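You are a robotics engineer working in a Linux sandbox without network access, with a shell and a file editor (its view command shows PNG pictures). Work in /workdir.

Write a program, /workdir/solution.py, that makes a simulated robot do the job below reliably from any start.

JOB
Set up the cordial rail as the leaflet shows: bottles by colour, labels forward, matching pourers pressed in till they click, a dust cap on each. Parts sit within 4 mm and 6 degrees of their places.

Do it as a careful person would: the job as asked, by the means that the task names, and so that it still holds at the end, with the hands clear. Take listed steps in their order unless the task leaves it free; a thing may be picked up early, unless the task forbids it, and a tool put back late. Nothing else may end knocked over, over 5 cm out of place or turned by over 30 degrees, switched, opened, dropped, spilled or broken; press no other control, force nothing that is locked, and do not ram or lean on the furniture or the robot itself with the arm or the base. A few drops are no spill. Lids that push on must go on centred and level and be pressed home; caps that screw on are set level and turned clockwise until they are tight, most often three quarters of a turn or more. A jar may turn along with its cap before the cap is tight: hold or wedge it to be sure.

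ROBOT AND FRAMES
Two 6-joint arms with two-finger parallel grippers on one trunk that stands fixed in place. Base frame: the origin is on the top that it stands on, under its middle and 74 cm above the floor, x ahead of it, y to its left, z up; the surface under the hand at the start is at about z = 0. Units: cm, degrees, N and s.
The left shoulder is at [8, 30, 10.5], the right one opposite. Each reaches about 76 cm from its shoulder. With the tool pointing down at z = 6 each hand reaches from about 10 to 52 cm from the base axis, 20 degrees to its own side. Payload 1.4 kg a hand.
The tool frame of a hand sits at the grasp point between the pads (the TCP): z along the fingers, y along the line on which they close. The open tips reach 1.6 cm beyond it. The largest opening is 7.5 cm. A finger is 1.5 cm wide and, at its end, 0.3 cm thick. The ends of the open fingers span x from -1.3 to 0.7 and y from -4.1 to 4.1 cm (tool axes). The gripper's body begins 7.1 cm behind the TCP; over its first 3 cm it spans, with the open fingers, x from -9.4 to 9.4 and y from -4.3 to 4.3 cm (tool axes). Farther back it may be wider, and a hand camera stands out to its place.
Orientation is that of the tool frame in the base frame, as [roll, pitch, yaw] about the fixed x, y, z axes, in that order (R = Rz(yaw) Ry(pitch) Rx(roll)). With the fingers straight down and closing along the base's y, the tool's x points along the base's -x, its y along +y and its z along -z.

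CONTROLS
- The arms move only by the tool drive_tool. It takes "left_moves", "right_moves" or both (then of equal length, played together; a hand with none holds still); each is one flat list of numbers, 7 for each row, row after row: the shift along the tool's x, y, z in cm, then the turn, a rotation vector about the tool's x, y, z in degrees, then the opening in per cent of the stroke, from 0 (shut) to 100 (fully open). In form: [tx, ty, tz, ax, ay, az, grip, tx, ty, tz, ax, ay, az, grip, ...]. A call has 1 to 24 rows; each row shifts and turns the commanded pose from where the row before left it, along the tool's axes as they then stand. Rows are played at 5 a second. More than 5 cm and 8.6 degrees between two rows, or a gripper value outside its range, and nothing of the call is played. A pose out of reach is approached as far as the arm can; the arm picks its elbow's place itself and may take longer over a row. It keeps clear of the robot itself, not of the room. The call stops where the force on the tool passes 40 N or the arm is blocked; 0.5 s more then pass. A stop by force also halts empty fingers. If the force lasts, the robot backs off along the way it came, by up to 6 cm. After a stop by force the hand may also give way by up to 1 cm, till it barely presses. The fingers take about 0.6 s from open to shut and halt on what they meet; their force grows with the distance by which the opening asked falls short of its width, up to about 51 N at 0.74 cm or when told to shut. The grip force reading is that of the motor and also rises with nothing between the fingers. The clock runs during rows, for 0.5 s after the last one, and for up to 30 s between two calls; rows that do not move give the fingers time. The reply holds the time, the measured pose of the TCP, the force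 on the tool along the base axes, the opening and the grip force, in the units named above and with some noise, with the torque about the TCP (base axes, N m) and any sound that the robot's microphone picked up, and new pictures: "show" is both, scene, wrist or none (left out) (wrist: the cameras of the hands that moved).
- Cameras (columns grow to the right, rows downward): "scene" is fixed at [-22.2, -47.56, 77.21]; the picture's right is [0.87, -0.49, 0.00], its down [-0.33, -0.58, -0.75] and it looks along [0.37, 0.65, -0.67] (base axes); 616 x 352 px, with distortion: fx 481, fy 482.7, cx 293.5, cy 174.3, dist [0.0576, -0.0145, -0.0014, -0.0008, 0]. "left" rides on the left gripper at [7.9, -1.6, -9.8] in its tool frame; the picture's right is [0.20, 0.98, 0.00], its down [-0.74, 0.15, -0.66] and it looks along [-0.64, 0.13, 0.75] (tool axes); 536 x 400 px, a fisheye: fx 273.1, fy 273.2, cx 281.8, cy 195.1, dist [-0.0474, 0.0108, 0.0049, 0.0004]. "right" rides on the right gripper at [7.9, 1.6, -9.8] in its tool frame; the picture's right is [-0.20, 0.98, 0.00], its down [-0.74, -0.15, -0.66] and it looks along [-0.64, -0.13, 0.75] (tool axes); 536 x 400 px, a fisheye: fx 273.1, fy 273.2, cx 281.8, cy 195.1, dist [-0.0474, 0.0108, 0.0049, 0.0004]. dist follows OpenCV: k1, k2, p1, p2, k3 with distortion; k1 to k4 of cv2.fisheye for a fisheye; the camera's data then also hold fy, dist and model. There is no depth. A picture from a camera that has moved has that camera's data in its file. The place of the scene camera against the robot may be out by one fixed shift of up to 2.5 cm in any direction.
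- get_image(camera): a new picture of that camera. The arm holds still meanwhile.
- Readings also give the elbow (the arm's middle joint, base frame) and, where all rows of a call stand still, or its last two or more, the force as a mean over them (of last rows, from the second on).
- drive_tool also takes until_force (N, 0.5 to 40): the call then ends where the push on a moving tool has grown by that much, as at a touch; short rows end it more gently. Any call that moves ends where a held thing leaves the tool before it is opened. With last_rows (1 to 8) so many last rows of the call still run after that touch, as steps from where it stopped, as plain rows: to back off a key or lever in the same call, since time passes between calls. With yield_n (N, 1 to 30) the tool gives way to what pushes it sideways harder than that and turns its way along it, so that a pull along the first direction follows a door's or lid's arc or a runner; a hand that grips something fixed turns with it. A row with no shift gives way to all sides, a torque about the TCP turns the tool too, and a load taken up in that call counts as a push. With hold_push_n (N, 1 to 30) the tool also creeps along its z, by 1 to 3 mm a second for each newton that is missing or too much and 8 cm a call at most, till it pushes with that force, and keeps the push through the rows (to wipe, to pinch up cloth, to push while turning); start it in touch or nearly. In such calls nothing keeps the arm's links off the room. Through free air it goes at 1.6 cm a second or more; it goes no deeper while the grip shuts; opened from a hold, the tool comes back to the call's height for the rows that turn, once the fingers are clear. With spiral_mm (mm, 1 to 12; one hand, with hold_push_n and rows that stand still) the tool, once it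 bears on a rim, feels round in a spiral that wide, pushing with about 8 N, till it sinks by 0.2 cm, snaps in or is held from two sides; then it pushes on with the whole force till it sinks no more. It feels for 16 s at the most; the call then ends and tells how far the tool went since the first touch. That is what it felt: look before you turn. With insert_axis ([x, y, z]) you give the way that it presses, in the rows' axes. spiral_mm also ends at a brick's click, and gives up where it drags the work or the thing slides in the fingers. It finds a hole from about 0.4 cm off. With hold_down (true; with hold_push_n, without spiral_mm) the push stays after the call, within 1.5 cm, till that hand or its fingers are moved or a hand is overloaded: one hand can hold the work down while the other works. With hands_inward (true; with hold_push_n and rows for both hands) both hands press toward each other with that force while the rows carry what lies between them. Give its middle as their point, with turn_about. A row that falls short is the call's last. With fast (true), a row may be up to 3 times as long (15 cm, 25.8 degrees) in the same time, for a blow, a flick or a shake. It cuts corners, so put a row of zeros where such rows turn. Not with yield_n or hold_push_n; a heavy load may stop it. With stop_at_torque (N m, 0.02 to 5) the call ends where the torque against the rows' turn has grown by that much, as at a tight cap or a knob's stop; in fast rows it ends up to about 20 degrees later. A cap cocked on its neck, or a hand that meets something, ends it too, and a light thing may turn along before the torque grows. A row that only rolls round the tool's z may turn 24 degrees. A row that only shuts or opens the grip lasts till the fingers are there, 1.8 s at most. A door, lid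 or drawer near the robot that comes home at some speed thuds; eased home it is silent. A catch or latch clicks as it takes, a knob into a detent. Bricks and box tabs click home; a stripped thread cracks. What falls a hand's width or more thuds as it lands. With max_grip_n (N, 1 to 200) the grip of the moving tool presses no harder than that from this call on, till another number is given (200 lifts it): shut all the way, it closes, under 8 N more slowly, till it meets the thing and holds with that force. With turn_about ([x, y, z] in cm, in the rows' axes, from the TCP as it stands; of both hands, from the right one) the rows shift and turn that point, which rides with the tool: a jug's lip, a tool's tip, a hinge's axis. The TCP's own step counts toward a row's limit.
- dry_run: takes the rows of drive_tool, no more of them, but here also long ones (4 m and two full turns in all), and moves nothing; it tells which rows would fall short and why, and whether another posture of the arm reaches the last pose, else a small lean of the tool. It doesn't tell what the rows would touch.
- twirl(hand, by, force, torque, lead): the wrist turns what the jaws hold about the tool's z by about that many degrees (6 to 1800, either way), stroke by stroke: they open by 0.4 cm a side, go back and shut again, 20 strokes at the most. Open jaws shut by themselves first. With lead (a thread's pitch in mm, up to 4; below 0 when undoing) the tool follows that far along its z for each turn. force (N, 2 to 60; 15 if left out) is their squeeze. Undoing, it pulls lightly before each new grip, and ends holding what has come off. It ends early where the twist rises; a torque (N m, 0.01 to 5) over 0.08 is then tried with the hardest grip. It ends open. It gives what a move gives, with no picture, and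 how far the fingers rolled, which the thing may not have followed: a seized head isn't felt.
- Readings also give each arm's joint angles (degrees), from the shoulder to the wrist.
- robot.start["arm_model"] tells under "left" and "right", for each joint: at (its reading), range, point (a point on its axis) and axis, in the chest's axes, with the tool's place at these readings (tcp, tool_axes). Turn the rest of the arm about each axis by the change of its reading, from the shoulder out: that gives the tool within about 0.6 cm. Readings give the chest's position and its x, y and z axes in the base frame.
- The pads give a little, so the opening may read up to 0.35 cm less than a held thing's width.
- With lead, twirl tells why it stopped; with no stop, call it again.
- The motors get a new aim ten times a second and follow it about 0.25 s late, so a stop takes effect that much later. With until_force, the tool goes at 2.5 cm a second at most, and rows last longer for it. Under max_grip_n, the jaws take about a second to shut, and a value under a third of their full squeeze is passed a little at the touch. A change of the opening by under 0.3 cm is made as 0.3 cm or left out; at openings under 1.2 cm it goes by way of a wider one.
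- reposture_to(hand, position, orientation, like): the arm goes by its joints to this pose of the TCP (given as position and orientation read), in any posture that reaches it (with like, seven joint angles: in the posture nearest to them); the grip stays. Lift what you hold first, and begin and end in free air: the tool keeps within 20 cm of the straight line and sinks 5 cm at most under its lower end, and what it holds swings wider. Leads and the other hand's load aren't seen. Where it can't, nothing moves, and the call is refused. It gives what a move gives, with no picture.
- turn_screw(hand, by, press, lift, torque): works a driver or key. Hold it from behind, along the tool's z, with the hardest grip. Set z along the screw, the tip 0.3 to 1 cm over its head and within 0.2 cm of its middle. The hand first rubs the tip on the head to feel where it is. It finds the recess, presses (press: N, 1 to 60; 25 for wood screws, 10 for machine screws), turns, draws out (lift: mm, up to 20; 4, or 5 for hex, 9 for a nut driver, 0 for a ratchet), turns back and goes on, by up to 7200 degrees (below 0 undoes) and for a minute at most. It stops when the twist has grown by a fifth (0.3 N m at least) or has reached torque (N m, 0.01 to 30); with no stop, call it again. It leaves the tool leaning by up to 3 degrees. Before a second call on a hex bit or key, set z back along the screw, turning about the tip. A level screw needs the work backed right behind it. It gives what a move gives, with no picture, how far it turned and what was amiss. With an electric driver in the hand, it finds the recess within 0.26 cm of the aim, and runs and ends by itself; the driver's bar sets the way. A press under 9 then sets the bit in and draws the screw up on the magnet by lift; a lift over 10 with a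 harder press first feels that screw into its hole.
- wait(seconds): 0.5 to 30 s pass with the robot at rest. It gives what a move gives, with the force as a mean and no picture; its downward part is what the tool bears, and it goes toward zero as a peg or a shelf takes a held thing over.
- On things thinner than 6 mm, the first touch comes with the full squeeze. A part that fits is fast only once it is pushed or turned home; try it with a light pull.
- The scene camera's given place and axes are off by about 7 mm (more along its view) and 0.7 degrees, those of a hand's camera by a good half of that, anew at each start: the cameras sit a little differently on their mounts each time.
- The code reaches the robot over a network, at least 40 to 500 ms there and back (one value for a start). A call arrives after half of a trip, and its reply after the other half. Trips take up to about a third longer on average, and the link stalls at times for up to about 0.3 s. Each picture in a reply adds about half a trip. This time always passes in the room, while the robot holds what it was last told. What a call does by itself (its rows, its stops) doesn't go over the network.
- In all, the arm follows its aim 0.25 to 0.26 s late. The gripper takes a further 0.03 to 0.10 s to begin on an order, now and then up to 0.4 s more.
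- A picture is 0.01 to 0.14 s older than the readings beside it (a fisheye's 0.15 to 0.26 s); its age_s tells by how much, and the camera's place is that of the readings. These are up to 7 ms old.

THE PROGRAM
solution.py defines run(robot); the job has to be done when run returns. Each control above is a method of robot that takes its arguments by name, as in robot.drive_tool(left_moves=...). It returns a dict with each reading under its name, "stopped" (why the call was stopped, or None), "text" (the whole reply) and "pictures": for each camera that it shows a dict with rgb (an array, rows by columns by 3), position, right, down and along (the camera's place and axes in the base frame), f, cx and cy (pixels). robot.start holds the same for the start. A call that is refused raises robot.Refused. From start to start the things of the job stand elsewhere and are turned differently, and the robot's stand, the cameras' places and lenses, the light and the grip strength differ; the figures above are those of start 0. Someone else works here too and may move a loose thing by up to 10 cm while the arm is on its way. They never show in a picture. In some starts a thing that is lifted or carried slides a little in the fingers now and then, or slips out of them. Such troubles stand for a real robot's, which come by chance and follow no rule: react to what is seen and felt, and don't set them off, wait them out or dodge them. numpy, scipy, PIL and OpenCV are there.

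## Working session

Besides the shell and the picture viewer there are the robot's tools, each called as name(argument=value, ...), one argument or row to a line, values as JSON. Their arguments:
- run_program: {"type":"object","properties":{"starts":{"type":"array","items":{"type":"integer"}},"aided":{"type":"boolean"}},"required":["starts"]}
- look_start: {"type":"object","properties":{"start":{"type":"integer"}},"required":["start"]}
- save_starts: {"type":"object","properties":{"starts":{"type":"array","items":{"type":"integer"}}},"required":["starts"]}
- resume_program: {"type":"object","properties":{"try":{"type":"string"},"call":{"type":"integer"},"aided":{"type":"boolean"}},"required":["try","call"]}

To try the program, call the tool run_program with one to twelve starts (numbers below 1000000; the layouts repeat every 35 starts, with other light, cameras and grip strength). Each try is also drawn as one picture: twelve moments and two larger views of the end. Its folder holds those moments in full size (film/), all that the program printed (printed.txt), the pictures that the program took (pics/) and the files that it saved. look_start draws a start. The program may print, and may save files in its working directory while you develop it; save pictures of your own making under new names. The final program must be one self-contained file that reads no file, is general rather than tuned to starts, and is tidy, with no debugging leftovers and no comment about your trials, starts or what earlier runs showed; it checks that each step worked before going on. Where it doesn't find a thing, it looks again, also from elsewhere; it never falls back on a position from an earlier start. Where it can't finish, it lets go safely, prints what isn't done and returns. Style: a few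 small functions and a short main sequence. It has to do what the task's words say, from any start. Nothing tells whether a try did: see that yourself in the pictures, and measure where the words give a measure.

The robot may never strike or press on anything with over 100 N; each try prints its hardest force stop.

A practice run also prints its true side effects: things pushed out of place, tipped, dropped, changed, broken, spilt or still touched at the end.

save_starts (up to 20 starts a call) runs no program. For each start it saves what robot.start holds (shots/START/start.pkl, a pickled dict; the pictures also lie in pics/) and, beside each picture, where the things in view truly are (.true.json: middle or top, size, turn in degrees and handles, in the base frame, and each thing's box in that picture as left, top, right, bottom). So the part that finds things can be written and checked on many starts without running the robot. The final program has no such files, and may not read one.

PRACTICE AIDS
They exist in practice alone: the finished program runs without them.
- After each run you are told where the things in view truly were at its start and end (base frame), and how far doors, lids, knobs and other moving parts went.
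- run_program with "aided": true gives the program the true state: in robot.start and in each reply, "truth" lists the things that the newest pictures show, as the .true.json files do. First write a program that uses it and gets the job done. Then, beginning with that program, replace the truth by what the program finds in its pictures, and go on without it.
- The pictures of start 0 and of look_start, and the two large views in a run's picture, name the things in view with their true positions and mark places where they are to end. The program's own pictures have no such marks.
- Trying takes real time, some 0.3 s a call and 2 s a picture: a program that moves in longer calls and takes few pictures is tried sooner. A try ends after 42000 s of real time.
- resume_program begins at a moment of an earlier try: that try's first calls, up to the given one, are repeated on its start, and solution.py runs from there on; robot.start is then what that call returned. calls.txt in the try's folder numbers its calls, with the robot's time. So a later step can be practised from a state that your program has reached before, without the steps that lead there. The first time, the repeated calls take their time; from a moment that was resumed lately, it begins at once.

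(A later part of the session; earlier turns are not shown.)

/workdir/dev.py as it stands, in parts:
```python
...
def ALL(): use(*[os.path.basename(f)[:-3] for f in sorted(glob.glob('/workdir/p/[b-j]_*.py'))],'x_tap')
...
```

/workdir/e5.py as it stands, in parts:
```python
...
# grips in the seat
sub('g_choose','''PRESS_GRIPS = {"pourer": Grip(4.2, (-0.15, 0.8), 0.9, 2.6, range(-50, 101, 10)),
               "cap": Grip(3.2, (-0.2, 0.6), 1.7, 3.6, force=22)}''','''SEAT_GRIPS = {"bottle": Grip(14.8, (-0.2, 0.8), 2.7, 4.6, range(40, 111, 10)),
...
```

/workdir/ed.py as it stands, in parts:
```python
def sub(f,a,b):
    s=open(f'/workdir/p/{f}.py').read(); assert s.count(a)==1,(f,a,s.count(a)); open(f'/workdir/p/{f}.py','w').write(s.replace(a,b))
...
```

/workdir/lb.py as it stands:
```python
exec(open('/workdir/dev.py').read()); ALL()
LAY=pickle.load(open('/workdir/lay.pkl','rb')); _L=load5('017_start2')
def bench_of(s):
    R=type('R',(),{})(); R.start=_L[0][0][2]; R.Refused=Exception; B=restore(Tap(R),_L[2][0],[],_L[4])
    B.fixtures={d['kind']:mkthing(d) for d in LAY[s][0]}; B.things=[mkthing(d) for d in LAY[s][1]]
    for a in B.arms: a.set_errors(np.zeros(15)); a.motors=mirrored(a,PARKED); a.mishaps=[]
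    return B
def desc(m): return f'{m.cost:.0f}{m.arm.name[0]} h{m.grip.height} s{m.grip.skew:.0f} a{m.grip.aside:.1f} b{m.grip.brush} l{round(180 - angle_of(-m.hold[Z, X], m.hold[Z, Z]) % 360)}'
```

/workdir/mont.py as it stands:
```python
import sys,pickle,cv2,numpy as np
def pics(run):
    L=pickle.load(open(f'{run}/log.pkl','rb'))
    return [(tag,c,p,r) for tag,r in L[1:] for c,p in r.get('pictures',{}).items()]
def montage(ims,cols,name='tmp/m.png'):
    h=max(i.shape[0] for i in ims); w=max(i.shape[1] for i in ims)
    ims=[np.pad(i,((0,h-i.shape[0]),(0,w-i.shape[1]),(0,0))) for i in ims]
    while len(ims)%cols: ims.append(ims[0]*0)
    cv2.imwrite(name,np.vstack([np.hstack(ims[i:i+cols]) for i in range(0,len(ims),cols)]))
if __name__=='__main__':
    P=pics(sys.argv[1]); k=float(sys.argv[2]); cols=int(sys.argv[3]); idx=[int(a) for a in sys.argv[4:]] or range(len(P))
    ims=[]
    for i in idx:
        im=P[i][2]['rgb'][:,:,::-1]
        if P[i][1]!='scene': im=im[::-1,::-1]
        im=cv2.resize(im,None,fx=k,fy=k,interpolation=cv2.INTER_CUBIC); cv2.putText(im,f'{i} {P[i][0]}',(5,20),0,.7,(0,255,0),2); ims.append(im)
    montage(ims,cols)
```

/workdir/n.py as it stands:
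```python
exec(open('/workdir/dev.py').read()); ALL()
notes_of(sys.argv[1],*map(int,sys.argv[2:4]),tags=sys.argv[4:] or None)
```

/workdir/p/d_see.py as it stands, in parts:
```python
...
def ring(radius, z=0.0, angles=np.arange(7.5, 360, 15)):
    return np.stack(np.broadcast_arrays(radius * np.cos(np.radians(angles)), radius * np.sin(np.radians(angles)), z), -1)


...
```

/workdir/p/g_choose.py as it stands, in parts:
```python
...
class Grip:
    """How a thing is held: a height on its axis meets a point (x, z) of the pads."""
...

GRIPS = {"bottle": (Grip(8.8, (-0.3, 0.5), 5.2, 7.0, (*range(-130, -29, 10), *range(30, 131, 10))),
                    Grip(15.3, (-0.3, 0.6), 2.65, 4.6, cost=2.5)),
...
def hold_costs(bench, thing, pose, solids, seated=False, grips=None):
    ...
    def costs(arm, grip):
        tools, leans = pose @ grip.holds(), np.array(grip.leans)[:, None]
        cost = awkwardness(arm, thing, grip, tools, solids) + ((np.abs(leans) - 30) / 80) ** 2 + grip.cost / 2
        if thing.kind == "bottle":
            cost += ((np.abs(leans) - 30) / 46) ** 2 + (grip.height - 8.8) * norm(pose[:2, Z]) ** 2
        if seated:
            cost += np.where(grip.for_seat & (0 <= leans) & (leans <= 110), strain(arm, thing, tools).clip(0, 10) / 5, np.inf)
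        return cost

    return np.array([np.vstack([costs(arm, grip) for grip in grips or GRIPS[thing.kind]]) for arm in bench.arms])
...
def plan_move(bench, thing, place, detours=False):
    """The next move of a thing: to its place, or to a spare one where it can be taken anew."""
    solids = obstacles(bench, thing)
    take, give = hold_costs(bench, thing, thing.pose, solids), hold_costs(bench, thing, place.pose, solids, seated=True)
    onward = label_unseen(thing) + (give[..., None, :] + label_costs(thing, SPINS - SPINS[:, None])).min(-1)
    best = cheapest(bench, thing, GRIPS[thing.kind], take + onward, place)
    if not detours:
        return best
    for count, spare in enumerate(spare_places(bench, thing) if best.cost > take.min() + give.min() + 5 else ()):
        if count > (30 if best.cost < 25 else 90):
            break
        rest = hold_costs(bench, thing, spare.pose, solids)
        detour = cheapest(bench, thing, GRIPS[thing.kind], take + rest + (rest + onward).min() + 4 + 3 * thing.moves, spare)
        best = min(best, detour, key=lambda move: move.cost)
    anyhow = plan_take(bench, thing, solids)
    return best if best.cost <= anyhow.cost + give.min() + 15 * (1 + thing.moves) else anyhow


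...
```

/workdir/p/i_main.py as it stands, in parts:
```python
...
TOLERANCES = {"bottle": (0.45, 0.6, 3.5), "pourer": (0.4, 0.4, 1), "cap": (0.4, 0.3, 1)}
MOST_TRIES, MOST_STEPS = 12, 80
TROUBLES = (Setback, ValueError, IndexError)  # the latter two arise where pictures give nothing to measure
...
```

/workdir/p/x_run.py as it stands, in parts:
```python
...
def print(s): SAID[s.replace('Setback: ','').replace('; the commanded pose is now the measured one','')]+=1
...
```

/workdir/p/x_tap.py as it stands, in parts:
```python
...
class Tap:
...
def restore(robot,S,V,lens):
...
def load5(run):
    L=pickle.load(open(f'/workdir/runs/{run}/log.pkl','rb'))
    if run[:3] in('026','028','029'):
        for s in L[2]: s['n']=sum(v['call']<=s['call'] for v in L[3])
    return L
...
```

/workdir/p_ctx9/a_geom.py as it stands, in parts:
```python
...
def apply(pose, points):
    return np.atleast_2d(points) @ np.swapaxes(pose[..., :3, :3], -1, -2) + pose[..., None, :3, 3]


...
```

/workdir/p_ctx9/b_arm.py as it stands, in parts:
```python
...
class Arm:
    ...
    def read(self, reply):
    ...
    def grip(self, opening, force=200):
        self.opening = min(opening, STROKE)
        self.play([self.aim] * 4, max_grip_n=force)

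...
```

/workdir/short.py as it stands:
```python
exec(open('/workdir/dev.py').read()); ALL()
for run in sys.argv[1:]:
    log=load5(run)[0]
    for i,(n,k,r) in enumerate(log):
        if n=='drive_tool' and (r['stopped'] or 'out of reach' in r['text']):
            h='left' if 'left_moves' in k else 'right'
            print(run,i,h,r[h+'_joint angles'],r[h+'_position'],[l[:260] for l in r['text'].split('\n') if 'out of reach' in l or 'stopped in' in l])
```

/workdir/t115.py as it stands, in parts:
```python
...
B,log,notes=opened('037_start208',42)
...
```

```bash
cd /workdir && export OMP_NUM_THREADS=1 && python3 short.py 039_start330 | cut -c1-400; cat runs/031_start113/printed.txt; cat runs/039_start330/printed.txt; cat ed.py
```

```text
039_start330 101 left [-7.9, 57.1, 0.0, 32.8, 29.2, 116.4, 12.6] [70.9, 45.57, 16.04] ['stopped in row 10 (left hand): the held thing left the tool; the commanded pose is now the measured one']
039_start330 152 left [-5.9, 16.2, 0.0, 85.0, 52.4, 74.3, -30.8] [47.91, 31.98, 13.79] ['stopped in row 8 (left hand): the held thing left the tool; the commanded pose is now the measured one']
039_start330 338 left [-16.2, 7.3, 0.0, 106.9, 49.6, 125.0, 58.1] [37.22, 45.8, 9.23] ['stopped in row 1 (left hand): the force on the tool passed its limit at 40 N (the readings are from after the stop); the commanded pose is now the measured one']
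039_start330 1154 left [62.4, -7.7, 0.0, 117.8, 17.3, 75.3, -15.2] [21.75, -6.76, 16.13] ['stopped in row 6 (left hand): the held thing left the tool; the commanded pose is now the measured one']
Setback: stopped in row 3 (left hand): the force on the tool passed its limit at 40 N (the readings are from after the stop); the commanded pose is now the measured one
Setback: the cap does not go in
The rail is set up.
stopped in row 10 (left hand): the held thing left the tool | stopped in row 8 (left hand): the held thing left the tool | stopped in row 1 (left hand): the force on the tool passed its limit at 40 N (the readings are from after the stop) | stopped in row 6 (left hand): the held thing left the tool | The rail is set up.
def sub(f,a,b):
    s=open(f'/workdir/p/{f}.py').read(); assert s.count(a)==1,(f,a,s.count(a)); open(f'/workdir/p/{f}.py','w').write(s.replace(a,b))
def fun(f,name,new):
    import ast
    s=open(f'/workdir/p/{f}.py').read(); L=s.split('\n'); N=[n for n in ast.walk(ast.parse(s)) if isinstance(n,(ast.FunctionDef,ast.ClassDef)) and n.name==name]; assert len(N)==1,(name,len(N)); n=N[0]
    a=min([n.lineno]+[d.lineno for d in n.decorator_list]); L[a-1:n.end_lineno]=new.strip('\n').split('\n') if new.strip() else []
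    import re; open(f'/workdir/p/{f}.py','w').write(re.sub(r'\n{3,}(    (def|@))',r'\n\n\1',re.sub(r'\n{4,}','\n\n\n','\n'.join(L))))
```

```bash
cd /workdir && export OMP_NUM_THREADS=1 && cat > t121.py <<'E'
exec(open('/workdir/dev.py').read()); ALL()
log=load5('039_start330')[0]
for i in range(322,345):
    n,k,r=log[i]
    if n=='get_image': print(i,'img'); continue
    print(i,n,len(k.get('left_moves',[]))//7,{a:b for a,b in k.items() if 'moves' not in a and a not in('like','position','orientation')},r['left_position'],r['left_force'],r['left_finger_gap'],r['left_grasp_force'],r.get('heard'),np.array(k.get('left_moves',[0]*7)).reshape(-1,7).sum(0)[:6])
E
python3 t121.py | cut -c1-220; python3 n.py 039_start330 280 400 | cut -c1-200 | grep -v lag | head -30
```

```text
322 drive_tool 24 {} [37.21, 35.57, 39.54] [1.9, -1.1, -1.5] 5.14 35.3 None [ -0.34  21.4  -35.13 -49.32 -10.8  -33.48]
323 drive_tool 19 {} [36.79, 45.38, 13.03] [0.6, -0.7, -2.6] 5.14 35.6 None [ 17.09   5.82  25.1  -30.45  22.55 -32.22]
324 reposture_to 0 {'hand': 'left'} [36.79, 45.39, 13.0] [0.2, -0.4, -2.7] 5.14 35.5 None [0 0 0 0 0 0]
325 img
326 drive_tool 3 {} [36.93, 45.45, 12.44] [-0.3, 1.0, -2.3] 5.14 35.5 None [ 0.24 -0.05  0.39 -0.75  0.23 -1.15]
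327 drive_tool 3 {} [36.98, 45.6, 12.06] [-0.3, 0.3, -2.4] 5.14 35.0 None [ 0.23 -0.01  0.41 -0.85  0.16 -1.17]
328 drive_tool 3 {} [36.56, 45.65, 11.57] [-0.3, -0.4, -2.4] 5.14 35.8 None [ 0.84  0.79  0.31 -2.24  1.69  0.37]
329 drive_tool 3 {} [36.66, 45.48, 10.84] [-1.3, -0.6, -4.7] 5.14 35.5 None [-0.33 -0.93 -0.2   0.66 -0.43 -1.85]
330 drive_tool 3 {} [36.94, 45.44, 10.65] [-2.4, -0.4, -4.6] 5.14 35.4 None [-0.3  -0.78  0.11  0.67 -0.83 -2.35]
331 drive_tool 3 {} [37.0, 45.72, 10.34] [-3.0, 0.3, -6.2] 5.14 35.5 None [-0.17 -0.02  0.52 -0.82 -0.24 -1.62]
332 drive_tool 3 {} [36.99, 45.82, 9.95] [-0.8, -0.4, -3.1] 5.14 35.3 None [ 1.28  0.88  0.98 -1.78  1.05  0.91]
333 drive_tool 3 {} [37.04, 45.75, 9.58] [-0.1, -1.6, -2.9] 5.14 35.0 None [ 0.7  -0.26  0.14  0.8   1.79  0.13]
334 drive_tool 3 {} [37.07, 45.75, 9.22] [-0.9, -0.3, -2.4] 5.14 35.8 None [ 0.15 -0.07  0.3  -0.04  0.   -0.53]
335 drive_tool 3 {} [37.08, 45.85, 9.1] [-0.8, -0.9, -0.3] 5.14 35.2 None [ 0.13 -0.02  0.29 -0.22  0.07 -0.9 ]
336 img
337 drive_tool 3 {} [37.1, 45.79, 9.09] [-0.5, 0.9, 0.3] 5.14 36.0 None [ 0.67  0.66 -0.28 -0.95  1.49  2.39]
338 drive_tool 4 {'max_grip_n': 10} [37.22, 45.8, 9.23] [-1.3, -0.2, 0.7] 6.66 0.1 None [0. 0. 0. 0. 0. 0.]
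339 drive_tool 11 {} [36.06, 41.68, 11.72] [0.5, 0.5, -2.3] 6.96 0.2 None [ 0.9   0.48 -5.57  0.74 -1.53 -0.8 ]
340 reposture_to 0 {'hand': 'left'} [36.08, 41.62, 11.89] [0.2, 0.7, -1.8] 6.96 0.0 None [0 0 0 0 0 0]
341 reposture_to 0 {'hand': 'right'} [36.08, 41.63, 11.9] [0.6, 1.2, -1.5] 6.96 0.1 None [0 0 0 0 0 0]
342 drive_tool 24 {} [22.27, 37.15, 41.62] [0.6, -0.8, 1.9] 6.96 0.0 None [-16.21  -1.19 -34.44  46.67  -0.01  10.47]
343 drive_tool 19 {} [23.97, 47.73, 17.56] [-0.7, 0.5, 0.9] 6.96 0.0 None [16.41  6.62 19.65 25.22  1.02 71.9 ]
344 reposture_to 0 {'hand': 'left'} [23.99, 47.77, 17.58] [0.3, 1.2, 1.5] 6.96 0.0 None [0 0 0 0 0 0]
283 refit rail v74 0.37 0.0
283 seat rail v73 
283 side green bottle v73 [0.67 0.71] 5.14 | true [40.5, 10.5, 8.8] t1 y-134 err [-0.51 -0.04  0.06] tilt 1.0
283 held green bottle v74 [0.67 0.71] 5.14 | true [40.5, 10.5, 8.8] t1 y-134 err [-0.41 -0.09  0.1 ] tilt 1.0
283 down green bottle [0.12 0.13 0.09] [ 0.22  0.98  0.83 -1.36 -1.13 -0.41]
288 refit green bottle v75 0.78 0.39135927 | true [40.3, 10.6, 8.8] t0 y-135 err [-0.19 -0.06  0.08] tilt 0.2
296 inspect green bottle v77 0.76 [ 0.24 -0.13  1.4 ] -136.22 | true [40.3, 10.6, 8.8] t0 y-135 err [-0.21  0.19  0.07] tilt 1.2
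296 state  5 bottle 707 107 293
301 examine purple bottle v78 1 | true [61.4, 17.1, 8.3] t0 y109 err [-0.1   0.02 -0.28] tilt 0.0
305 examine purple bottle v79 1 | true [61.4, 17.1, 8.3] t0 y109 err [-0.27 -0.04 -0.22] tilt 0.0
305 move purple bottle 6.69 left h8.8/s0/a0.0/b0 40 False
311 refit purple bottle v81 0.77 0.5000417 | true [61.4, 17.1, 8.3] t0 y109 err [-0.16 -0.07 -0.2 ] tilt 0.0
314 refit purple bottle v82 0.79 0.24750558 | true [61.4, 17.1, 8.3] t0 y109 err [-0.1  -0.03 -0.16] tilt 0.0
318 gripped purple bottle 5.14
321 held purple bottle v83 [0.75] 5.14 | true [60.9, 17.3, 12.3] t1 y109 err [-0.03  0.09  0.05] tilt 1.2
325 held purple bottle v84 [0.69] 5.14 | true [37.0, 46.0, 12.4] t2 y-149 err [-0.18 -0.44 -0.12] tilt 1.8
336 held purple bottle v85 [0.68] 5.14 | true [37.2, 46.5, 8.4] t3 y-140 err [-0.1  -0.41 -0.08] tilt 1.0
336 down purple bottle [-0.06 -0.11  0.07] [ 0.32  0.94  0.77 -1.48  0.56 -0.95]
338 setback  stopped in row 1 (left hand): the force on the tool passed its limit at 40 N (the readings are from after the stop); the commanded pose is now the measured one
341 state  6 bottle 785 119 238
345 examine purple bottle v86 1 | true [37.3, 46.0, 8.3] t0 y-140 err [-0.28 -0.14 -0.16] tilt 0.0
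349 examine purple bottle v87 1 | true [37.3, 46.0, 8.3] t0 y-140 err [-0.16 -0.25 -0.18] tilt 0.0
349 move purple bottle 1.21 left h8.8/s0/a0.0/b0 40 True
359 refit purple bottle v91 0.79 0.5709637 | true [37.3, 46.0, 8.3] t0 y-140 err [-0.11 -0.06 -0.13] tilt 0.0
362 refit purple bottle v92 0.68 0.31489685 | true [37.3, 46.0, 8.3] t0 y-140 err [-0.15 -0.05 -0.13] tilt 0.0
366 gripped purple bottle 5.14
369 held purple bottle v93 [0.74] 5.14 | true [36.8, 45.8, 12.0] t2 y-139 err [ 0.04  0.01 -0.16] tilt 3.3
379 refit rail v97 0.51 0.0
379 seat rail v96 
379 side purple bottle v96 [0.6  0.73] 5.11 | true [33.8, 4.9, 13.0] t1 y-129 err [-0.27  0.01  0.21] tilt 0.5
```

```bash
cd /workdir && cat > solution.py <<'E'
def run(robot):
    r=robot.drive_tool(left_moves=[0,0,0,0,0,0,93.3]*4,max_grip_n=10); print(r['stopped'],r['left_force'],r['left_finger_gap'],r['left_position'])
E
```

```text
(no output)
```

resume_program(
  try="039_start330",
  call=337,
  aided=true,
)

```text
start 330: the program ran to its end; ended at 693 s after 1 calls; force stops 1, the hardest at 40 N; side effects: cordial violet is still touched; picture: runs/040_start330/film.png
truly, at the start (base frame, cm): cherry cordial bottle middle [70.6, 45.0, 8.3], turned -16.0 degrees; black dust cap middle [20.8, 7.0, 2.6], turned -37.0 degrees; lemon cordial bottle middle [47.6, 32.2, 8.3], turned 92.0 degrees; black dust cap middle [13.6, -9.4, 3.4], turned -153.0 degrees; mint cordial bottle middle [52.8, 42.1, 8.3], turned 97.0 degrees; black dust cap middle [26.0, 9.3, 2.6], turned -139.0 degrees; violet cordial bottle middle [61.4, 17.1, 8.3], turned 109.0 degrees; black dust cap middle [16.2, -6.2, 3.4], turned 155.0 degrees; red pourer middle [31.0, -1.6, 1.5], turned 120.0 degrees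; yellow pourer middle [29.1, -18.8, 1.5], turned -138.0 degrees; green pourer middle [16.4, -14.8, 4.8], turned -153.0 degrees; purple pourer middle [18.9, -19.7, 4.8], turned -153.0 degrees; pourer holder middle [17.9, -11.2, 1.5], turned -153.0 degrees; leaflet middle [64.9, -3.8, 13.3], turned -134.0 degrees
truly, at the end (base frame, cm): cherry cordial bottle middle [70.1, 45.1, 8.3], turned -18.0 degrees; black dust cap middle [20.8, 7.0, 2.6], turned -37.0 degrees; lemon cordial bottle middle [47.2, 32.2, 8.3], turned 95.0 degrees; black dust cap middle [13.6, -9.4, 3.4], turned -153.0 degrees; mint cordial bottle middle [40.3, 10.6, 8.8], turned -135.0 degrees; black dust cap middle [26.0, 9.3, 2.6], turned -139.0 degrees; violet cordial bottle middle [37.3, 46.0, 8.3], turned -140.0 degrees; black dust cap middle [16.2, -6.2, 3.4], turned 155.0 degrees; red pourer middle [31.0, -1.6, 1.5], turned 120.0 degrees; yellow pourer middle [29.1, -18.8, 1.5], turned -138.0 degrees; green pourer middle [16.4, -14.8, 4.8], turned -153.0 degrees
stopped in row 1 (left hand): the force on the tool passed its limit at 40 N (the readings are from after the stop); the commanded pose is now the measured one [-0.9, -1.0, 2.3] 6.66 [37.23, 45.82, 9.23]
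```

```bash
cd /workdir && cat > solution.py <<'E'
def run(robot):
    for o,f in ((0,10),(93.3,10)):
        r=robot.drive_tool(left_moves=[0,0,0,0,0,0,o]*4,max_grip_n=f); print(r['stopped'],r['left_force'],r['left_finger_gap'],r['left_grasp_force'],r['left_position'])
E
```

```text
(no output)
```

resume_program(
  try="039_start330",
  call=337,
  aided=true,
)

```text
start 330: the program ran to its end; ended at 694 s after 2 calls; force stops 1, the hardest at 40 N; side effects: cordial violet is still touched; picture: runs/041_start330/film.png
truly, at the start (base frame, cm): cherry cordial bottle middle [70.6, 45.0, 8.3], turned -16.0 degrees; black dust cap middle [20.8, 7.0, 2.6], turned -37.0 degrees; lemon cordial bottle middle [47.6, 32.2, 8.3], turned 92.0 degrees; black dust cap middle [13.6, -9.4, 3.4], turned -153.0 degrees; mint cordial bottle middle [52.8, 42.1, 8.3], turned 97.0 degrees; black dust cap middle [26.0, 9.3, 2.6], turned -139.0 degrees; violet cordial bottle middle [61.4, 17.1, 8.3], turned 109.0 degrees; black dust cap middle [16.2, -6.2, 3.4], turned 155.0 degrees; red pourer middle [31.0, -1.6, 1.5], turned 120.0 degrees; yellow pourer middle [29.1, -18.8, 1.5], turned -138.0 degrees; green pourer middle [16.4, -14.8, 4.8], turned -153.0 degrees; purple pourer middle [18.9, -19.7, 4.8], turned -153.0 degrees; pourer holder middle [17.9, -11.2, 1.5], turned -153.0 degrees; leaflet middle [64.9, -3.8, 13.3], turned -134.0 degrees
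truly, at the end (base frame, cm): cherry cordial bottle middle [70.1, 45.1, 8.3], turned -18.0 degrees; black dust cap middle [20.8, 7.0, 2.6], turned -37.0 degrees; lemon cordial bottle middle [47.2, 32.2, 8.3], turned 95.0 degrees; black dust cap middle [13.6, -9.4, 3.4], turned -153.0 degrees; mint cordial bottle middle [40.3, 10.6, 8.8], turned -135.0 degrees; black dust cap middle [26.0, 9.3, 2.6], turned -139.0 degrees; violet cordial bottle middle [37.3, 46.0, 8.3], turned -140.0 degrees; black dust cap middle [16.2, -6.2, 3.4], turned 155.0 degrees; red pourer middle [31.0, -1.6, 1.5], turned 120.0 degrees; yellow pourer middle [29.1, -18.8, 1.5], turned -138.0 degrees; green pourer middle [16.4, -14.8, 4.8], turned -153.0 degrees
None [0.7, -0.5, 0.0] 5.18 13.0 [37.1, 45.83, 9.07]
stopped in row 1 (left hand): the force on the tool passed its limit at 40 N (the readings are from after the stop); the commanded pose is now the measured one [0.1, -1.1, 1.3] 6.66 0.5 [37.2, 45.82, 9.21]
```

```bash
cd /workdir && cat > solution.py <<'E'
def run(robot):
    for o in (74,80,86,93.3):
        r=robot.drive_tool(left_moves=[0,0,0,0,0,0,o]*2,max_grip_n=10); print(r['stopped'],r['left_force'],r['left_finger_gap'],r['left_grasp_force'],r['left_position'])
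    robot.get_image(camera='left')
E
```

```text
(no output)
```

resume_program(
  try="039_start330",
  call=337,
  aided=true,
)

```text
start 330: the program ran to its end; ended at 696 s after 5 calls; force stops 1, the hardest at 40 N; side effects: cordial violet is still touched; picture: runs/042_start330/film.png
truly, at the start (base frame, cm): cherry cordial bottle middle [70.6, 45.0, 8.3], turned -16.0 degrees; black dust cap middle [20.8, 7.0, 2.6], turned -37.0 degrees; lemon cordial bottle middle [47.6, 32.2, 8.3], turned 92.0 degrees; black dust cap middle [13.6, -9.4, 3.4], turned -153.0 degrees; mint cordial bottle middle [52.8, 42.1, 8.3], turned 97.0 degrees; black dust cap middle [26.0, 9.3, 2.6], turned -139.0 degrees; violet cordial bottle middle [61.4, 17.1, 8.3], turned 109.0 degrees; black dust cap middle [16.2, -6.2, 3.4], turned 155.0 degrees; red pourer middle [31.0, -1.6, 1.5], turned 120.0 degrees; yellow pourer middle [29.1, -18.8, 1.5], turned -138.0 degrees; green pourer middle [16.4, -14.8, 4.8], turned -153.0 degrees; purple pourer middle [18.9, -19.7, 4.8], turned -153.0 degrees; pourer holder middle [17.9, -11.2, 1.5], turned -153.0 degrees; leaflet middle [64.9, -3.8, 13.3], turned -134.0 degrees
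truly, at the end (base frame, cm): cherry cordial bottle middle [70.1, 45.1, 8.3], turned -18.0 degrees; black dust cap middle [20.8, 7.0, 2.6], turned -37.0 degrees; lemon cordial bottle middle [47.2, 32.2, 8.3], turned 95.0 degrees; black dust cap middle [13.6, -9.4, 3.4], turned -153.0 degrees; mint cordial bottle middle [40.3, 10.6, 8.8], turned -135.0 degrees; black dust cap middle [26.0, 9.3, 2.6], turned -139.0 degrees; violet cordial bottle middle [37.2, 46.0, 8.3], turned -140.0 degrees; black dust cap middle [16.2, -6.2, 3.4], turned 155.0 degrees; red pourer middle [31.0, -1.6, 1.5], turned 120.0 degrees; yellow pourer middle [29.1, -18.8, 1.5], turned -138.0 degrees; green pourer middle [16.4, -14.8, 4.8], turned -153.0 degrees
stopped in row 2 (left hand): the force on the tool passed its limit at 40 N (the readings are from after the stop); the commanded pose is now the measured one [0.1, -1.1, 2.7] 6.14 0.0 [37.18, 45.82, 9.23]
None [0.9, -0.7, 1.6] 6.14 0.0 [37.18, 45.81, 9.23]
None [0.7, -0.5, 1.2] 6.44 0.1 [37.25, 45.81, 9.22]
None [-0.2, -1.8, 1.8] 6.96 0.2 [37.27, 45.87, 9.27]
```

```bash
cd /workdir && export OMP_NUM_THREADS=1 && sed -n 1,110p p/d_see.py; cat dev.py | head -60
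```

```text
# ---------------------------------------------------------------- shapes, colours and outlines

COLOURS = ("red", "yellow", "green", "purple")
HUES = (6, -84, -154, 68)
PAINT, DARK, WOOD, METAL, LIGHT, CORDIAL = 0, 4, 5, 6, 7, 8
CREAM = np.array([1.27, 1.18, 1])  # the table's usual red, green and blue
CONTRASTS = np.array([255] * 7 + [60] + [22] * 4)

# Along a thing's z, from its lower end: cylinders (start, end, radius) that fill it, and profiles (z, radius) of one tint.
BULK = {"bottle": ((0, 10.8, 2.6), (10.8, 12.6, 2.1), (12.6, 16.5, 1.4)),
        "pourer": ((0, 2, 0.88), (2, 3, 1.45), (3, 7.6, 0.5)),
        "cap": ((0, 5.2, 0.9),)}
LOOKS = {"bottle": ((PAINT, ((13.85, 1.36), (15.35, 1.36))), (CORDIAL, ((0.8, 0), (0.8, 2.22), (10.3, 2.22), (10.8, 2.05), (10.8, 0)))),
         "pourer": ((PAINT, ((2, 0), (2, 1.45), (3, 1.45), (3, 0))), (DARK, ((0, 0), (0, 0.72), (0.4, 0.83), (2.3, 0.83)))),
         "cap": ((DARK, ((0, 0), (0, 0.9), (4.9, 0.9), (5.2, 0.6), (5.2, 0))),)}
LABEL_RADIUS, LABEL_HALF, LABEL_HEIGHTS = 2.63, 69.5, np.linspace(4, 7.8, 12)
BOXES = {"rail": [(shift(z=1.75), (3.2, 15.95, 1.75)), (shift(z=0.25), (3.2, 18.2, 0.25)), (shift(48), (10, 150, 150))],
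         "holder": [(shift(5.25, 0, 1.5), (5.75, 6, 1.5)), (shift(), (11, 6, 0.3))]
         + [(shift(x, y), (0.35, 0.35, 1.7)) for x, y in product((-3.4, -8.5), (-3, 3))],
         "leaflet": [(turn(Y, 31) @ shift(2, 0, 15.5), (2.3, 21.7, 16)), (shift(15, 0, 8), (6, 21.7, 8))]}
POCKETS, POCKET_HALF, POCKET_FLOOR, RAIL_HEIGHT = (12.6, 4.2, -4.2, -12.6), 2.8, 0.5, 3.5
TAGS = shift(-3.15, np.array(POCKETS), 1.9) @ turn(Y, -90)
PLUG_HEIGHT, CAP_HEIGHT = 14.5, 3.2
HOLES, BLOCK_HEIGHT, PLATE_HEIGHT = tuple(product((2.5, 8.0), (-3, 3))), 3.0, 0.8


@dataclass(eq=False)
class Thing:
    kind: str
    pose: np.ndarray
    colour: int = DARK
    tags: tuple = ()        # the colours of a rail's pockets
    since: int = 0          # the first picture that shows it where it is now
    moves: int = 0
    tries: int = 0
    unsure: bool = False
    place: "Place" = None   # the seat that it was put in
    clicked: bool = False
    done: bool = False

    @property
    def name(self):
        return self.kind if self.colour == DARK else f"{COLOURS[self.colour]} {self.kind}"

    @property
    def length(self):
        return BULK[self.kind][-1][1] if self.kind in BULK else 6.0

    @property
    def middle(self):
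        return apply(self.pose, self.length / 2 * UP)[0]

    @property
    def base(self):
        """The bottle that it sits on, or else itself."""
        return self.place.seat.base if self.place and self.kind != "bottle" else self

    @property
    def upright(self):
        return self.pose[Z, Z] > 0.9

    def balls(self):
        return np.array([(0, 0, z, radius) for low, high, radius in BULK[self.kind]
                         for z in np.linspace(max(low, 0.7 * radius), max(high - 0.7 * radius, low), int((high - low) / radius) + 1)])

    def solids(self):
        if self.kind in BOXES:
            return [Solid(self.pose @ pose, half) for pose, half in BOXES[self.kind]]
        return [Solid(self.pose @ shift(z=(low + high) / 2), (0, 0, (high - low) / 2), radius)
                for low, high, radius in BULK[self.kind]]


def ramp(values, zero, one):
    return np.clip((values - zero) / (one - zero), 0, 1)


def ring(radius, z=0.0, angles=np.arange(7.5, 360, 15)):
    return np.stack(np.broadcast_arrays(radius * np.cos(np.radians(angles)), radius * np.sin(np.radians(angles)), z), -1)


def undazzled(rgb):
    """Brightness by channel; where that is burnt out, at least what the table would have."""
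    return np.float32(np.maximum(rgb + 8, (rgb > 250) * CREAM * (rgb[..., 2:] + 8)))


def table_colour(views):
    """The colour of the bare table in front of the robot, as one camera sees it."""
    points = np.stack(grid(np.arange(5.0, 35), np.arange(-25.0, 25), [0.0]), -1)
    seen = undazzled(np.vstack([sample(view.rgb, view.pixels(points))[view.sees(points)] for view in views]))
    return np.median(seen / seen[:, 1:2], 0) * np.median(seen[:, 1])


@lru_cache(maxsize=12)
def tints(view):
    """For each pixel, from 0 to 255: how much it is like each paint, dark, wood, metal, light and each cordial."""
    light = np.log(undazzled(cv2.GaussianBlur(np.float32(view.rgb), (0, 0), 0.6)) / view.arm.table_colour)
    warm, blue = light[..., 0] - light[..., 1], light[..., 2] - light[..., 1]
    strength, hue, brightest = np.hypot(warm, blue), angle_of(blue, warm), light.max(-1)
    dark, pale = ramp(brightest, -0.6, -0.95), ramp(strength, 0.42, 0.3)
    maps = [ramp(strength, 0.22, 0.42) * ramp(np.abs(wrap(hue - own)), 26, 16) for own in HUES]
    maps += [dark * pale, ramp(-blue, 0.02, 0.08) * pale * (1 - dark), ramp(blue, 0.05, 0.11) * pale * (1 - dark), view.rgb[..., 2] / 255]
    maps += [ramp(strength * np.cos(np.radians(hue - own)) - 0.25 * brightest, -0.5, 1.6) for own in HUES]
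    return np.dstack([np.uint8(255 * one) for one in maps])


def evidence(views, points, solids=()):
    """The tints at points in space, from 0 to 1, as a mean over the pictures; near and steep views count most."""
    total, weights = 0.0, 1e-7
import pickle,glob,sys,os,time,json
from mont import montage
def use(*parts):
    for n in parts: exec(compile(open(f'/workdir/p/{n}.py').read(),f'p/{n}.py','exec'),globals())
use('a_geom')
np.set_printoptions(precision=2,suppress=True,linewidth=220)
def load(run): return pickle.load(open(f'runs/{run}/log.pkl','rb'))
_P={}
def pic(run,call,cam):
    if (run,cam) not in _P:
        fs=sorted(glob.glob(f'runs/{run}/pics/*_{cam}.png'),key=lambda f:int(os.path.basename(f).split('_')[0]))
        _P[run,cam]=dict(zip([i for i,l in enumerate(load(run)[0]) if cam in l[2].get('pictures',{})],fs))
    return cv2.imread(_P[run,cam][call])[:,:,::-1].copy()
def truth(log):
    T=[]
    for _,_,r in log:
        for t in r.get('truth',[]):
            if 'centre' in t and not any(u['name']==t['name'] and norm(np.subtract(u['centre'],t['centre']))<.8 for u in T): T.append(t)
    return T
def show(ims,cols,k=1,flip=True,labels=None):
    out=[]
    for i,im in enumerate(ims):
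        im=im[:,:,::-1]
        if flip: im=im[::-1,::-1]
        im=cv2.resize(im,None,fx=k,fy=k,interpolation=cv2.INTER_CUBIC if k>1 else cv2.INTER_AREA); cv2.putText(im,str(labels[i] if labels else i),(4,16),0,.5,(0,255,0),1); out.append(im)
    montage(out,cols)
class Fake:
    def __init__(s,run,log):
        s.start=dict(log[0][2]); s.start['pictures']={c:{**p,'rgb':pic(run,0,c)} for c,p in s.start['pictures'].items()}
def survey_views(run):
    log,notes=load(run); R=Fake(run,log); arms={h:Arm(R,h,None) for h in BASES}; V=[]
    for a in arms.values(): a.first_bent=a.bent; a.errors=np.zeros(15)
    for n in notes:
        if n[1]=='view':
            a=arms[n[2]]; a.motors,a.heading,a.gap=n[3:6]; V.append(View(a,pic(run,n[0],n[2])))
    return list(arms.values()),V,truth(log)
S8=[f'008_start{s}' for s in (0,1,2,3,4,5,6,7,8,9,11)]
def calibrated(run,again=False):
    arms,V,T=survey_views(run); f=f'runs/{run}/cal2.pkl'
    for a in arms: a.tip_pixels=find_fingertips([v for v in V if v.arm is a])
    if again or not os.path.exists(f):
        calibrate(arms,V); pickle.dump(([a.errors for a in arms],[v.play for v in V]),open(f,'wb'))
    E,Pl=pickle.load(open(f,'rb'))
    for a,e in zip(arms,E): a.set_errors(e)
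    for v,p in zip(V,Pl): v.place(p)
    return arms,V,T
NAMES={'cherry':0,'red':0,'lemon':1,'yellow':1,'mint':2,'green':2,'violet':3,'purple':3}
def crop(v,at,half,n=240,img=None):
    a=np.array(at)-v.eye; d=norm(a); a=a/d; r=unit(np.cross(a,UP)); dn=np.cross(a,r); f=n/2/half*d
    yy,xx=np.mgrid[:n,:n]; W=a+((xx-n/2)[...,None]*r+(yy-n/2)[...,None]*dn)/f
    u=v.pixels(v.eye+W).astype(np.float32); im=cv2.remap(v.rgb if img is None else img,u,None,cv2.INTER_CUBIC)
    def pr(Y): Y=(np.array(Y)-v.eye)@np.c_[r,dn,a]; return Y[...,:2]/Y[...,2:]*f+n/2
    return im,pr
def dots(im,px,c=(0,255,255),r=1):
    for p in np.reshape(px,(-1,2)):
        if np.isfinite(p).all() and abs(p).max()<5000: cv2.circle(im,(int(p[0]*16),int(p[1]*16)),int(r*16),c,-1,cv2.LINE_AA,4)
def side(v,at,zr,half=4,k=40,step=1):
    at=np.array([at[0],at[1],0.]); r=unit(np.cross(at-v.eye,UP)); xs=np.arange(-half,half,1/k); zs=np.arange(zr[1],zr[0],-1/k)
    im=cv2.remap(v.rgb,v.pixels(at+xs[None,:,None]*r+zs[:,None,None]*UP).astype(np.float32),None,cv2.INTER_CUBIC)
    for z in np.arange(np.ceil(zr[0]),zr[1],step):
```

```bash
cd /workdir && ls runs/042_start330/pics runs/042_start330/film
```

```text
runs/042_start330/film:
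00_690s.png
01_690s.png
02_690s.png
03_690s.png
04_690s.png
05_690s.png
06_696s.png
07_696s.png
08_696s.png
09_696s.png
10_696s.png
11_696s.png

runs/042_start330/pics:
389_left.json
389_left.png
```

```bash
cd /workdir && export OMP_NUM_THREADS=1 && cat > t122.py <<'E'
exec(open('/workdir/lb.py').read())
# in-hand place of the bottle's top rim for body holds
for run in sys.argv[1:]:
    log,notes,S,V,lens=load5(run); R=type('R',(),{})(); R.start=log[0][2]; R.Refused=Exception; B=restore(Tap(R),S[1],[],lens); out=[]
    for c,tag,t,v,a in notes:
        if tag=='down' and t['kind']=='bottle':
            n,k,r=log[c-1] if log[c-1][0]=='drive_tool' else log[c-2] if log[c-2][0]=='drive_tool' else log[c-3]
            arm=B.arms['right_moves' in k]; arm.read(r); P=inv(arm.tool)@t['pose']
            if arm.gap>4:
                rim=apply(P,ring(1.35,16.5)); out.append(f"{c}:l{np.degrees(np.arccos(-P[2,2])):.0f} z{rim[:,2].min():.1f} x{rim[rim[:,2].argmin(),0]:.1f}")
    print(run,*out)
E
python3 t122.py 039_start330 039_start328 039_start329 039_start331 039_start332 039_start333 | cut -c1-250
```

```text
039_start330 217:l31 z-6.6 x-2.7 283:l30 z-6.6 x-2.6 336:l38 z-6.4 x-3.6 401:l40 z-6.2 x-4.0 468:l61 z-4.4 x-6.1 541:l51 z-5.4 x-5.1 599:l37 z-6.6 x-3.6
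039_start328 183:l32 z-6.4 x-2.7 265:l40 z-6.3 x-4.3 335:l32 z-6.3 x-3.3 398:l41 z-6.2 x-4.5
039_start329 139:l31 z-6.4 x-3.0 211:l62 z-4.4 x-6.4 281:l67 z-3.8 x-7.9 429:l60 z-4.1 x-5.8 520:l40 z-6.3 x-3.9 590:l38 z-6.2 x-4.0
039_start331 135:l31 z-6.5 x-2.6 211:l32 z-6.4 x-3.0 275:l32 z-6.4 x-3.0 345:l41 z-6.2 x-4.1 408:l51 z-5.4 x-5.4 474:l30 z-6.7 x-2.6
039_start332 138:l32 z-6.5 x-3.0 212:l41 z-6.5 x-4.2 274:l32 z-6.6 x-3.0 348:l31 z-6.5 x-2.7 427:l41 z-6.1 x-4.8
039_start333 141:l31 z-6.5 x-2.5 229:l33 z-6.4 x-2.9 296:l33 z-6.5 x-3.1 368:l41 z-6.3 x-4.0 435:l31 z-6.5 x-2.9 509:l40 z-6.4 x-4.0
```

View /workdir/runs/042_start330/pics/389_left.png

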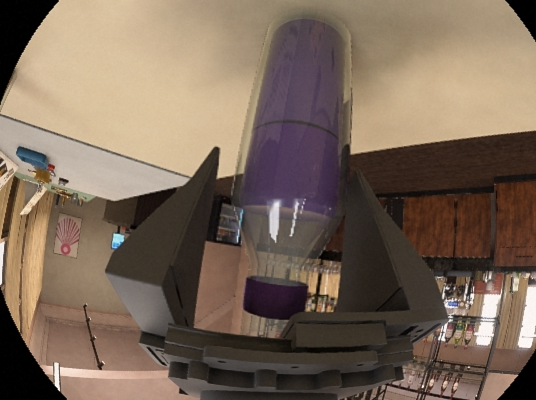

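```bash
cd /workdir && cp -r p p_ctx10 && export OMP_NUM_THREADS=1 && python3 - <<'E'
exec(open('ed.py').read())
sub('g_choose','Grip(8.8, (-0.3, 0.5)','Grip(9.2, (-0.3, 0.5)')
sub('g_choose','(grip.height - 8.8)','(grip.height - 9.2)')
sub('g_choose','''        if seated:
            cost += np.where(''','''        if seated:
            next_to_none = np.convolve(np.isinf(cost).all(1), (1, 0, 1))[1:-1, None]  # a thing may settle at another lean
            cost += 3 * thing.moves * next_to_none
            cost += np.where(''')
sub('g_choose','15 * (1 + thing.moves) else anyhow','15 * bench.tries.count(place) else anyhow')
sub('i_main','MOST_TRIES, MOST_STEPS = 12, 80','MOST_TRIES, MOST_STEPS = 15, 90')
E
sed -n 110,254p p/d_see.py
```

```text
    total, weights = 0.0, 1e-7
    for view in views:
        pixels, sight = view.pixels(points), view.eye - points
        weight = view.sees(points, solids, pixels) * (np.abs(unit(sight)[..., Z]) + 0.3) ** 2 / (sight ** 2).sum(-1)
        total, weights = total + sample(tints(view), pixels) * np.float32(weight[..., None]), weights + weight
    return total / weights[..., None] / 255


def lathe_outline(profile, eye):
    """Points round what an eye sees of a turned surface, and directions that keep it on the left."""
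    facing, angles, profile = angle_of(eye[Y], eye[X]), np.arange(-172.5, 180, 15), np.array(profile, float)
    rises, flares = np.diff(profile, axis=0).T
    grazing = (profile[:-1, 1] + flares * (eye[Z] - profile[:-1, 0]) / (rises + 1e-9)) / norm(eye[:2])
    halves = np.r_[0, np.degrees(np.arccos(grazing.clip(-1, 1))), 0]
    points, ways = [], []
    for (z, radius), below, above in zip(profile, halves, halves[1:]):
        rim = angles[((np.abs(angles) < below) != (np.abs(angles) < above)) & (radius > 0)] + facing
        points.append(ring(radius, z, rim))
        ways.append(ring(np.sign(above - below), 0, rim + 90))
    for (low, high, half), side in product(zip(profile, profile[1:], halves[1:]), (-1, 1)):
        start, end = (ring(radius, z, facing + side * half) for z, radius in (low, high))
        count = min(14, round(norm(end - start) / 0.3)) * (0 < half < 180)
        points.append(np.linspace(start, end, 2 * count + 1)[1::2])
        ways.append(np.tile(side * unit(end - start), (count, 1)))
    return np.vstack(points), np.vstack(ways)


def frame_outline(pose, half_x, half_y):
    """Points round a rectangle, and directions that keep it on the left."""
    sides = turn(Z, np.arange(0, 360, 90))
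    points = np.vstack(apply(sides, [(1, y, 0) for y in np.linspace(-0.7, 0.7, 5)])) * (half_x, half_y, 0)
    return apply(pose, points), np.repeat((pose @ sides)[:, :3, Y], 5, 0)


def rail_outline(rail):
    parts = [(*frame_outline(pose, 0.8, 2), colour) for pose, colour in zip(TAGS, rail.tags)]
    for y, (half, side) in product(POCKETS, ((POCKET_HALF, -1), (POCKET_HALF + 0.33, 1))):
        points, ways = frame_outline(shift(0, y, RAIL_HEIGHT), half, half)
        parts.append((points, side * ways, LIGHT))
    return parts


def outline(thing, eye):
    """Points on the edges of a thing in its own frame, the edges' directions and the tint on their left."""
    eye = apply(inv(thing.pose), eye)[0]
    parts = [(*lathe_outline(profile, eye), tint if tint == DARK else tint + thing.colour) for tint, profile in LOOKS.get(thing.kind, ())]
    if thing.kind == "rail":
        parts = rail_outline(thing)
    elif thing.kind == "holder":
        parts = [(ring(0.97, BLOCK_HEIGHT) + (x, y, 0), np.cross(ring(1), UP), LIGHT) for x, y in HOLES]
    elif thing.kind == "bottle":
        parts += [(ring(LABEL_RADIUS, LABEL_HEIGHTS, side * LABEL_HALF), np.tile(side * UP, (len(LABEL_HEIGHTS), 1)), LIGHT)
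                  for side in (-1, 1) if abs(wrap(angle_of(eye[Y], eye[X]) - side * LABEL_HALF)) < 50]
    points, ways, tint = zip(*parts)
    points, ways, tint = np.vstack(points), np.vstack(ways), np.repeat(tint, [len(part) for part in points])
    under_collar = (thing.kind == "pourer") & rod(2.15 * UP, 2.85 * UP, 1.35).hides(points, eye)
    under_label = (tint >= CORDIAL) & (np.abs(angle_of(points[:, Y], points[:, X])) < LABEL_HALF + 38) & (np.abs(points[:, Z] - 5.7) < 3.8)
    shown = ~under_collar & ~under_label
    return points[shown], ways[shown], tint[shown]


def find_label(bottle, views, solids, trust):
    """The angle from a bottle's x to the middle of its label: the side where a coloured stripe tops pale paper."""
    angles, votes = np.arange(0, 360, 3), 0
    points = apply(bottle.pose, ring(LABEL_RADIUS, np.r_[9.2, 8.9, 8.6, 5.9:7.8:0.3][:, None], angles))
    for view in views:
        sight, pixels = view.eye - points[0], view.pixels(points)
        square = ramp((unit(sight @ bottle.pose[:3, :3]) * ring(1, 0, angles)).sum(-1), 0.2, 0.6)
        square *= ramp((unit(sight @ bottle.pose[:3, :2]) * ring(1, 0, angles)[:, :2]).sum(-1), 0.4, 0.7)
        coloured, pale = sample(tints(view), pixels)[..., CORDIAL + bottle.colour], np.log(sample(view.rgb, pixels).min(-1) + 8)
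        striped = np.minimum(ramp(coloured[:3].max(0) - np.percentile(coloured[3:], 25, 0), 15, 55),
                             ramp(np.percentile(pale[3:], 70, 0) - pale[:3].min(0), 0.1, 0.55)) - 0.5
        votes = votes + striped * square * view.sees(points[[0, 5]], solids).all(0) / (sight ** 2).sum(-1)
    off = np.abs(wrap(angles[:, None] - angles))
    scores = (ramp(off, LABEL_HALF + 4, LABEL_HALF - 4) - off / 3000) @ votes
    return angles[(scores - trust * off[0] * np.abs(votes).max()).argmax()]


def edges(thing, view, solids, reach):
    """Seeks a thing's edges within a reach in cm: its points, their normals, the pixels found and how many were in sight."""
    points, ways, tint = outline(thing, view.eye)
    places = apply(thing.pose, points)
    pixels = view.pixels(places)
    along = unit(view.pixels(apply(thing.pose, points + 0.01 * ways)) - pixels)
    normals = along @ [[0, 1], [-1, 0]]
    span = np.ceil(np.clip(reach * view.arm.lens["f"] / norm(places.mean(0) - view.eye), 2, 25))
    steps = np.arange(-span - 2, span + 2.1, 0.5)
    lines = pixels[:, None] + steps[:, None] * normals[:, None] + np.multiply.outer((-1, 0, 1), along[:, None])
    visible = view.sees(places, solids, pixels) & (sample(view.open, pixels + 2 * normals) > 0)
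    own = sample(tints(view), lines).mean(0)[np.arange(len(points)), :, tint] / CONTRASTS[tint, None]
    rgb, steps, drop = sample(view.rgb, lines).mean(0), steps[4:-4], (own[:, :-8] - own[:, 8:]).clip(0, 1)
    change = norm(rgb[:, 3:-5] - rgb[:, 5:-3], axis=-1)
    score = (change == cv2.dilate(change, np.ones((1, 3)))) * drop * change / (change + 8)
    best = (score * (1 - 0.5 * np.abs(steps) / span)).argmax(1)
    peak = change ** 4 * (np.abs(np.arange(len(steps)) - best[:, None]) <= 2) + 1e-9
    offset = peak @ steps / peak.sum(1)
    found = visible & (score[np.arange(len(best)), best] > 0.22) & (np.abs(steps[best]) < span)
    return points[found], normals[found], (pixels + offset[:, None] * normals)[found], visible.sum()


def fit(thing, views, spread, solids=(), frame=None, reaches=(0.8, 0.4, 0.2, 0.12)):
    """Moves a thing onto its edges in the pictures, the last of which counts as exact; tells what share of them each bears out.

    The spread is how far it may well shift and turn along the axes of a frame, by default the world's at its middle.
    """
    frame = shift(*thing.middle) if frame is None else frame
    start, values = inv(frame) @ thing.pose, np.zeros(6 + 2 * len(views))
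    slack = np.array([pointing(view.eye, frame[:3, 3] - view.eye)[:3, :2] * (0.015 if view.exact or view is views[-1] else 0.22)
                      for view in views])

    def as_seen(values):
        thing.pose = frame @ nudge(values[:6] * spread) @ start
        return shift(*(slack @ values[6:].reshape(-1, 2, 1))[..., 0].T) @ thing.pose

    def misses(values):
        return [((view.pixels(apply(pose, points)) - pixels) * normals).sum(1)
                for view, pose, (points, normals, pixels, _) in zip(views, as_seen(values), found)]

    def residuals(values):
        miss = np.concatenate(misses(values)) / (0.4 + 4 * reach)
        return np.r_[1.5 * miss / (1 + miss ** 2) ** 0.35, values]

    for reach in reaches:
        found = [edges(replace(thing, pose=pose), view, solids, reach) for view, pose in zip(views, as_seen(values))]
        values = least_squares(residuals, values, max_nfev=8, ftol=1e-3).x
        hits = [np.exp(-miss ** 2 / 2).sum() for miss in misses(values)]
    return np.add(hits, 2) / [visible + 4 for *_, visible in found]


def locate(thing, views, spread, solids, frame=None, trust=0.04):
    """As fit, but a bottle's label is sought all round it, with some trust in where it was."""
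    if thing.kind == "bottle":
        rough = replace(thing)
        fit(rough, views, spread, solids, frame, (0.8, 0.4))
        thing.pose = thing.pose @ turn(Z, find_label(rough, views, solids, trust))
    return fit(thing, views, spread, solids, frame)


def aligned(view, thing, solids):
    """A copy of a picture, shifted so that it shows a thing exactly where that is taken to be."""
    seen, view = replace(thing), copy(view)
    fit(seen, [view], (0.3, 0.3, 0.05, 0.01, 0.01, 0.01), solids, pointing(thing.middle, view.eye - thing.middle))
    view.pose = thing.pose @ inv(seen.pose) @ view.pose
    view.eye, view.exact = view.pose[:3, 3], True
    return view
```

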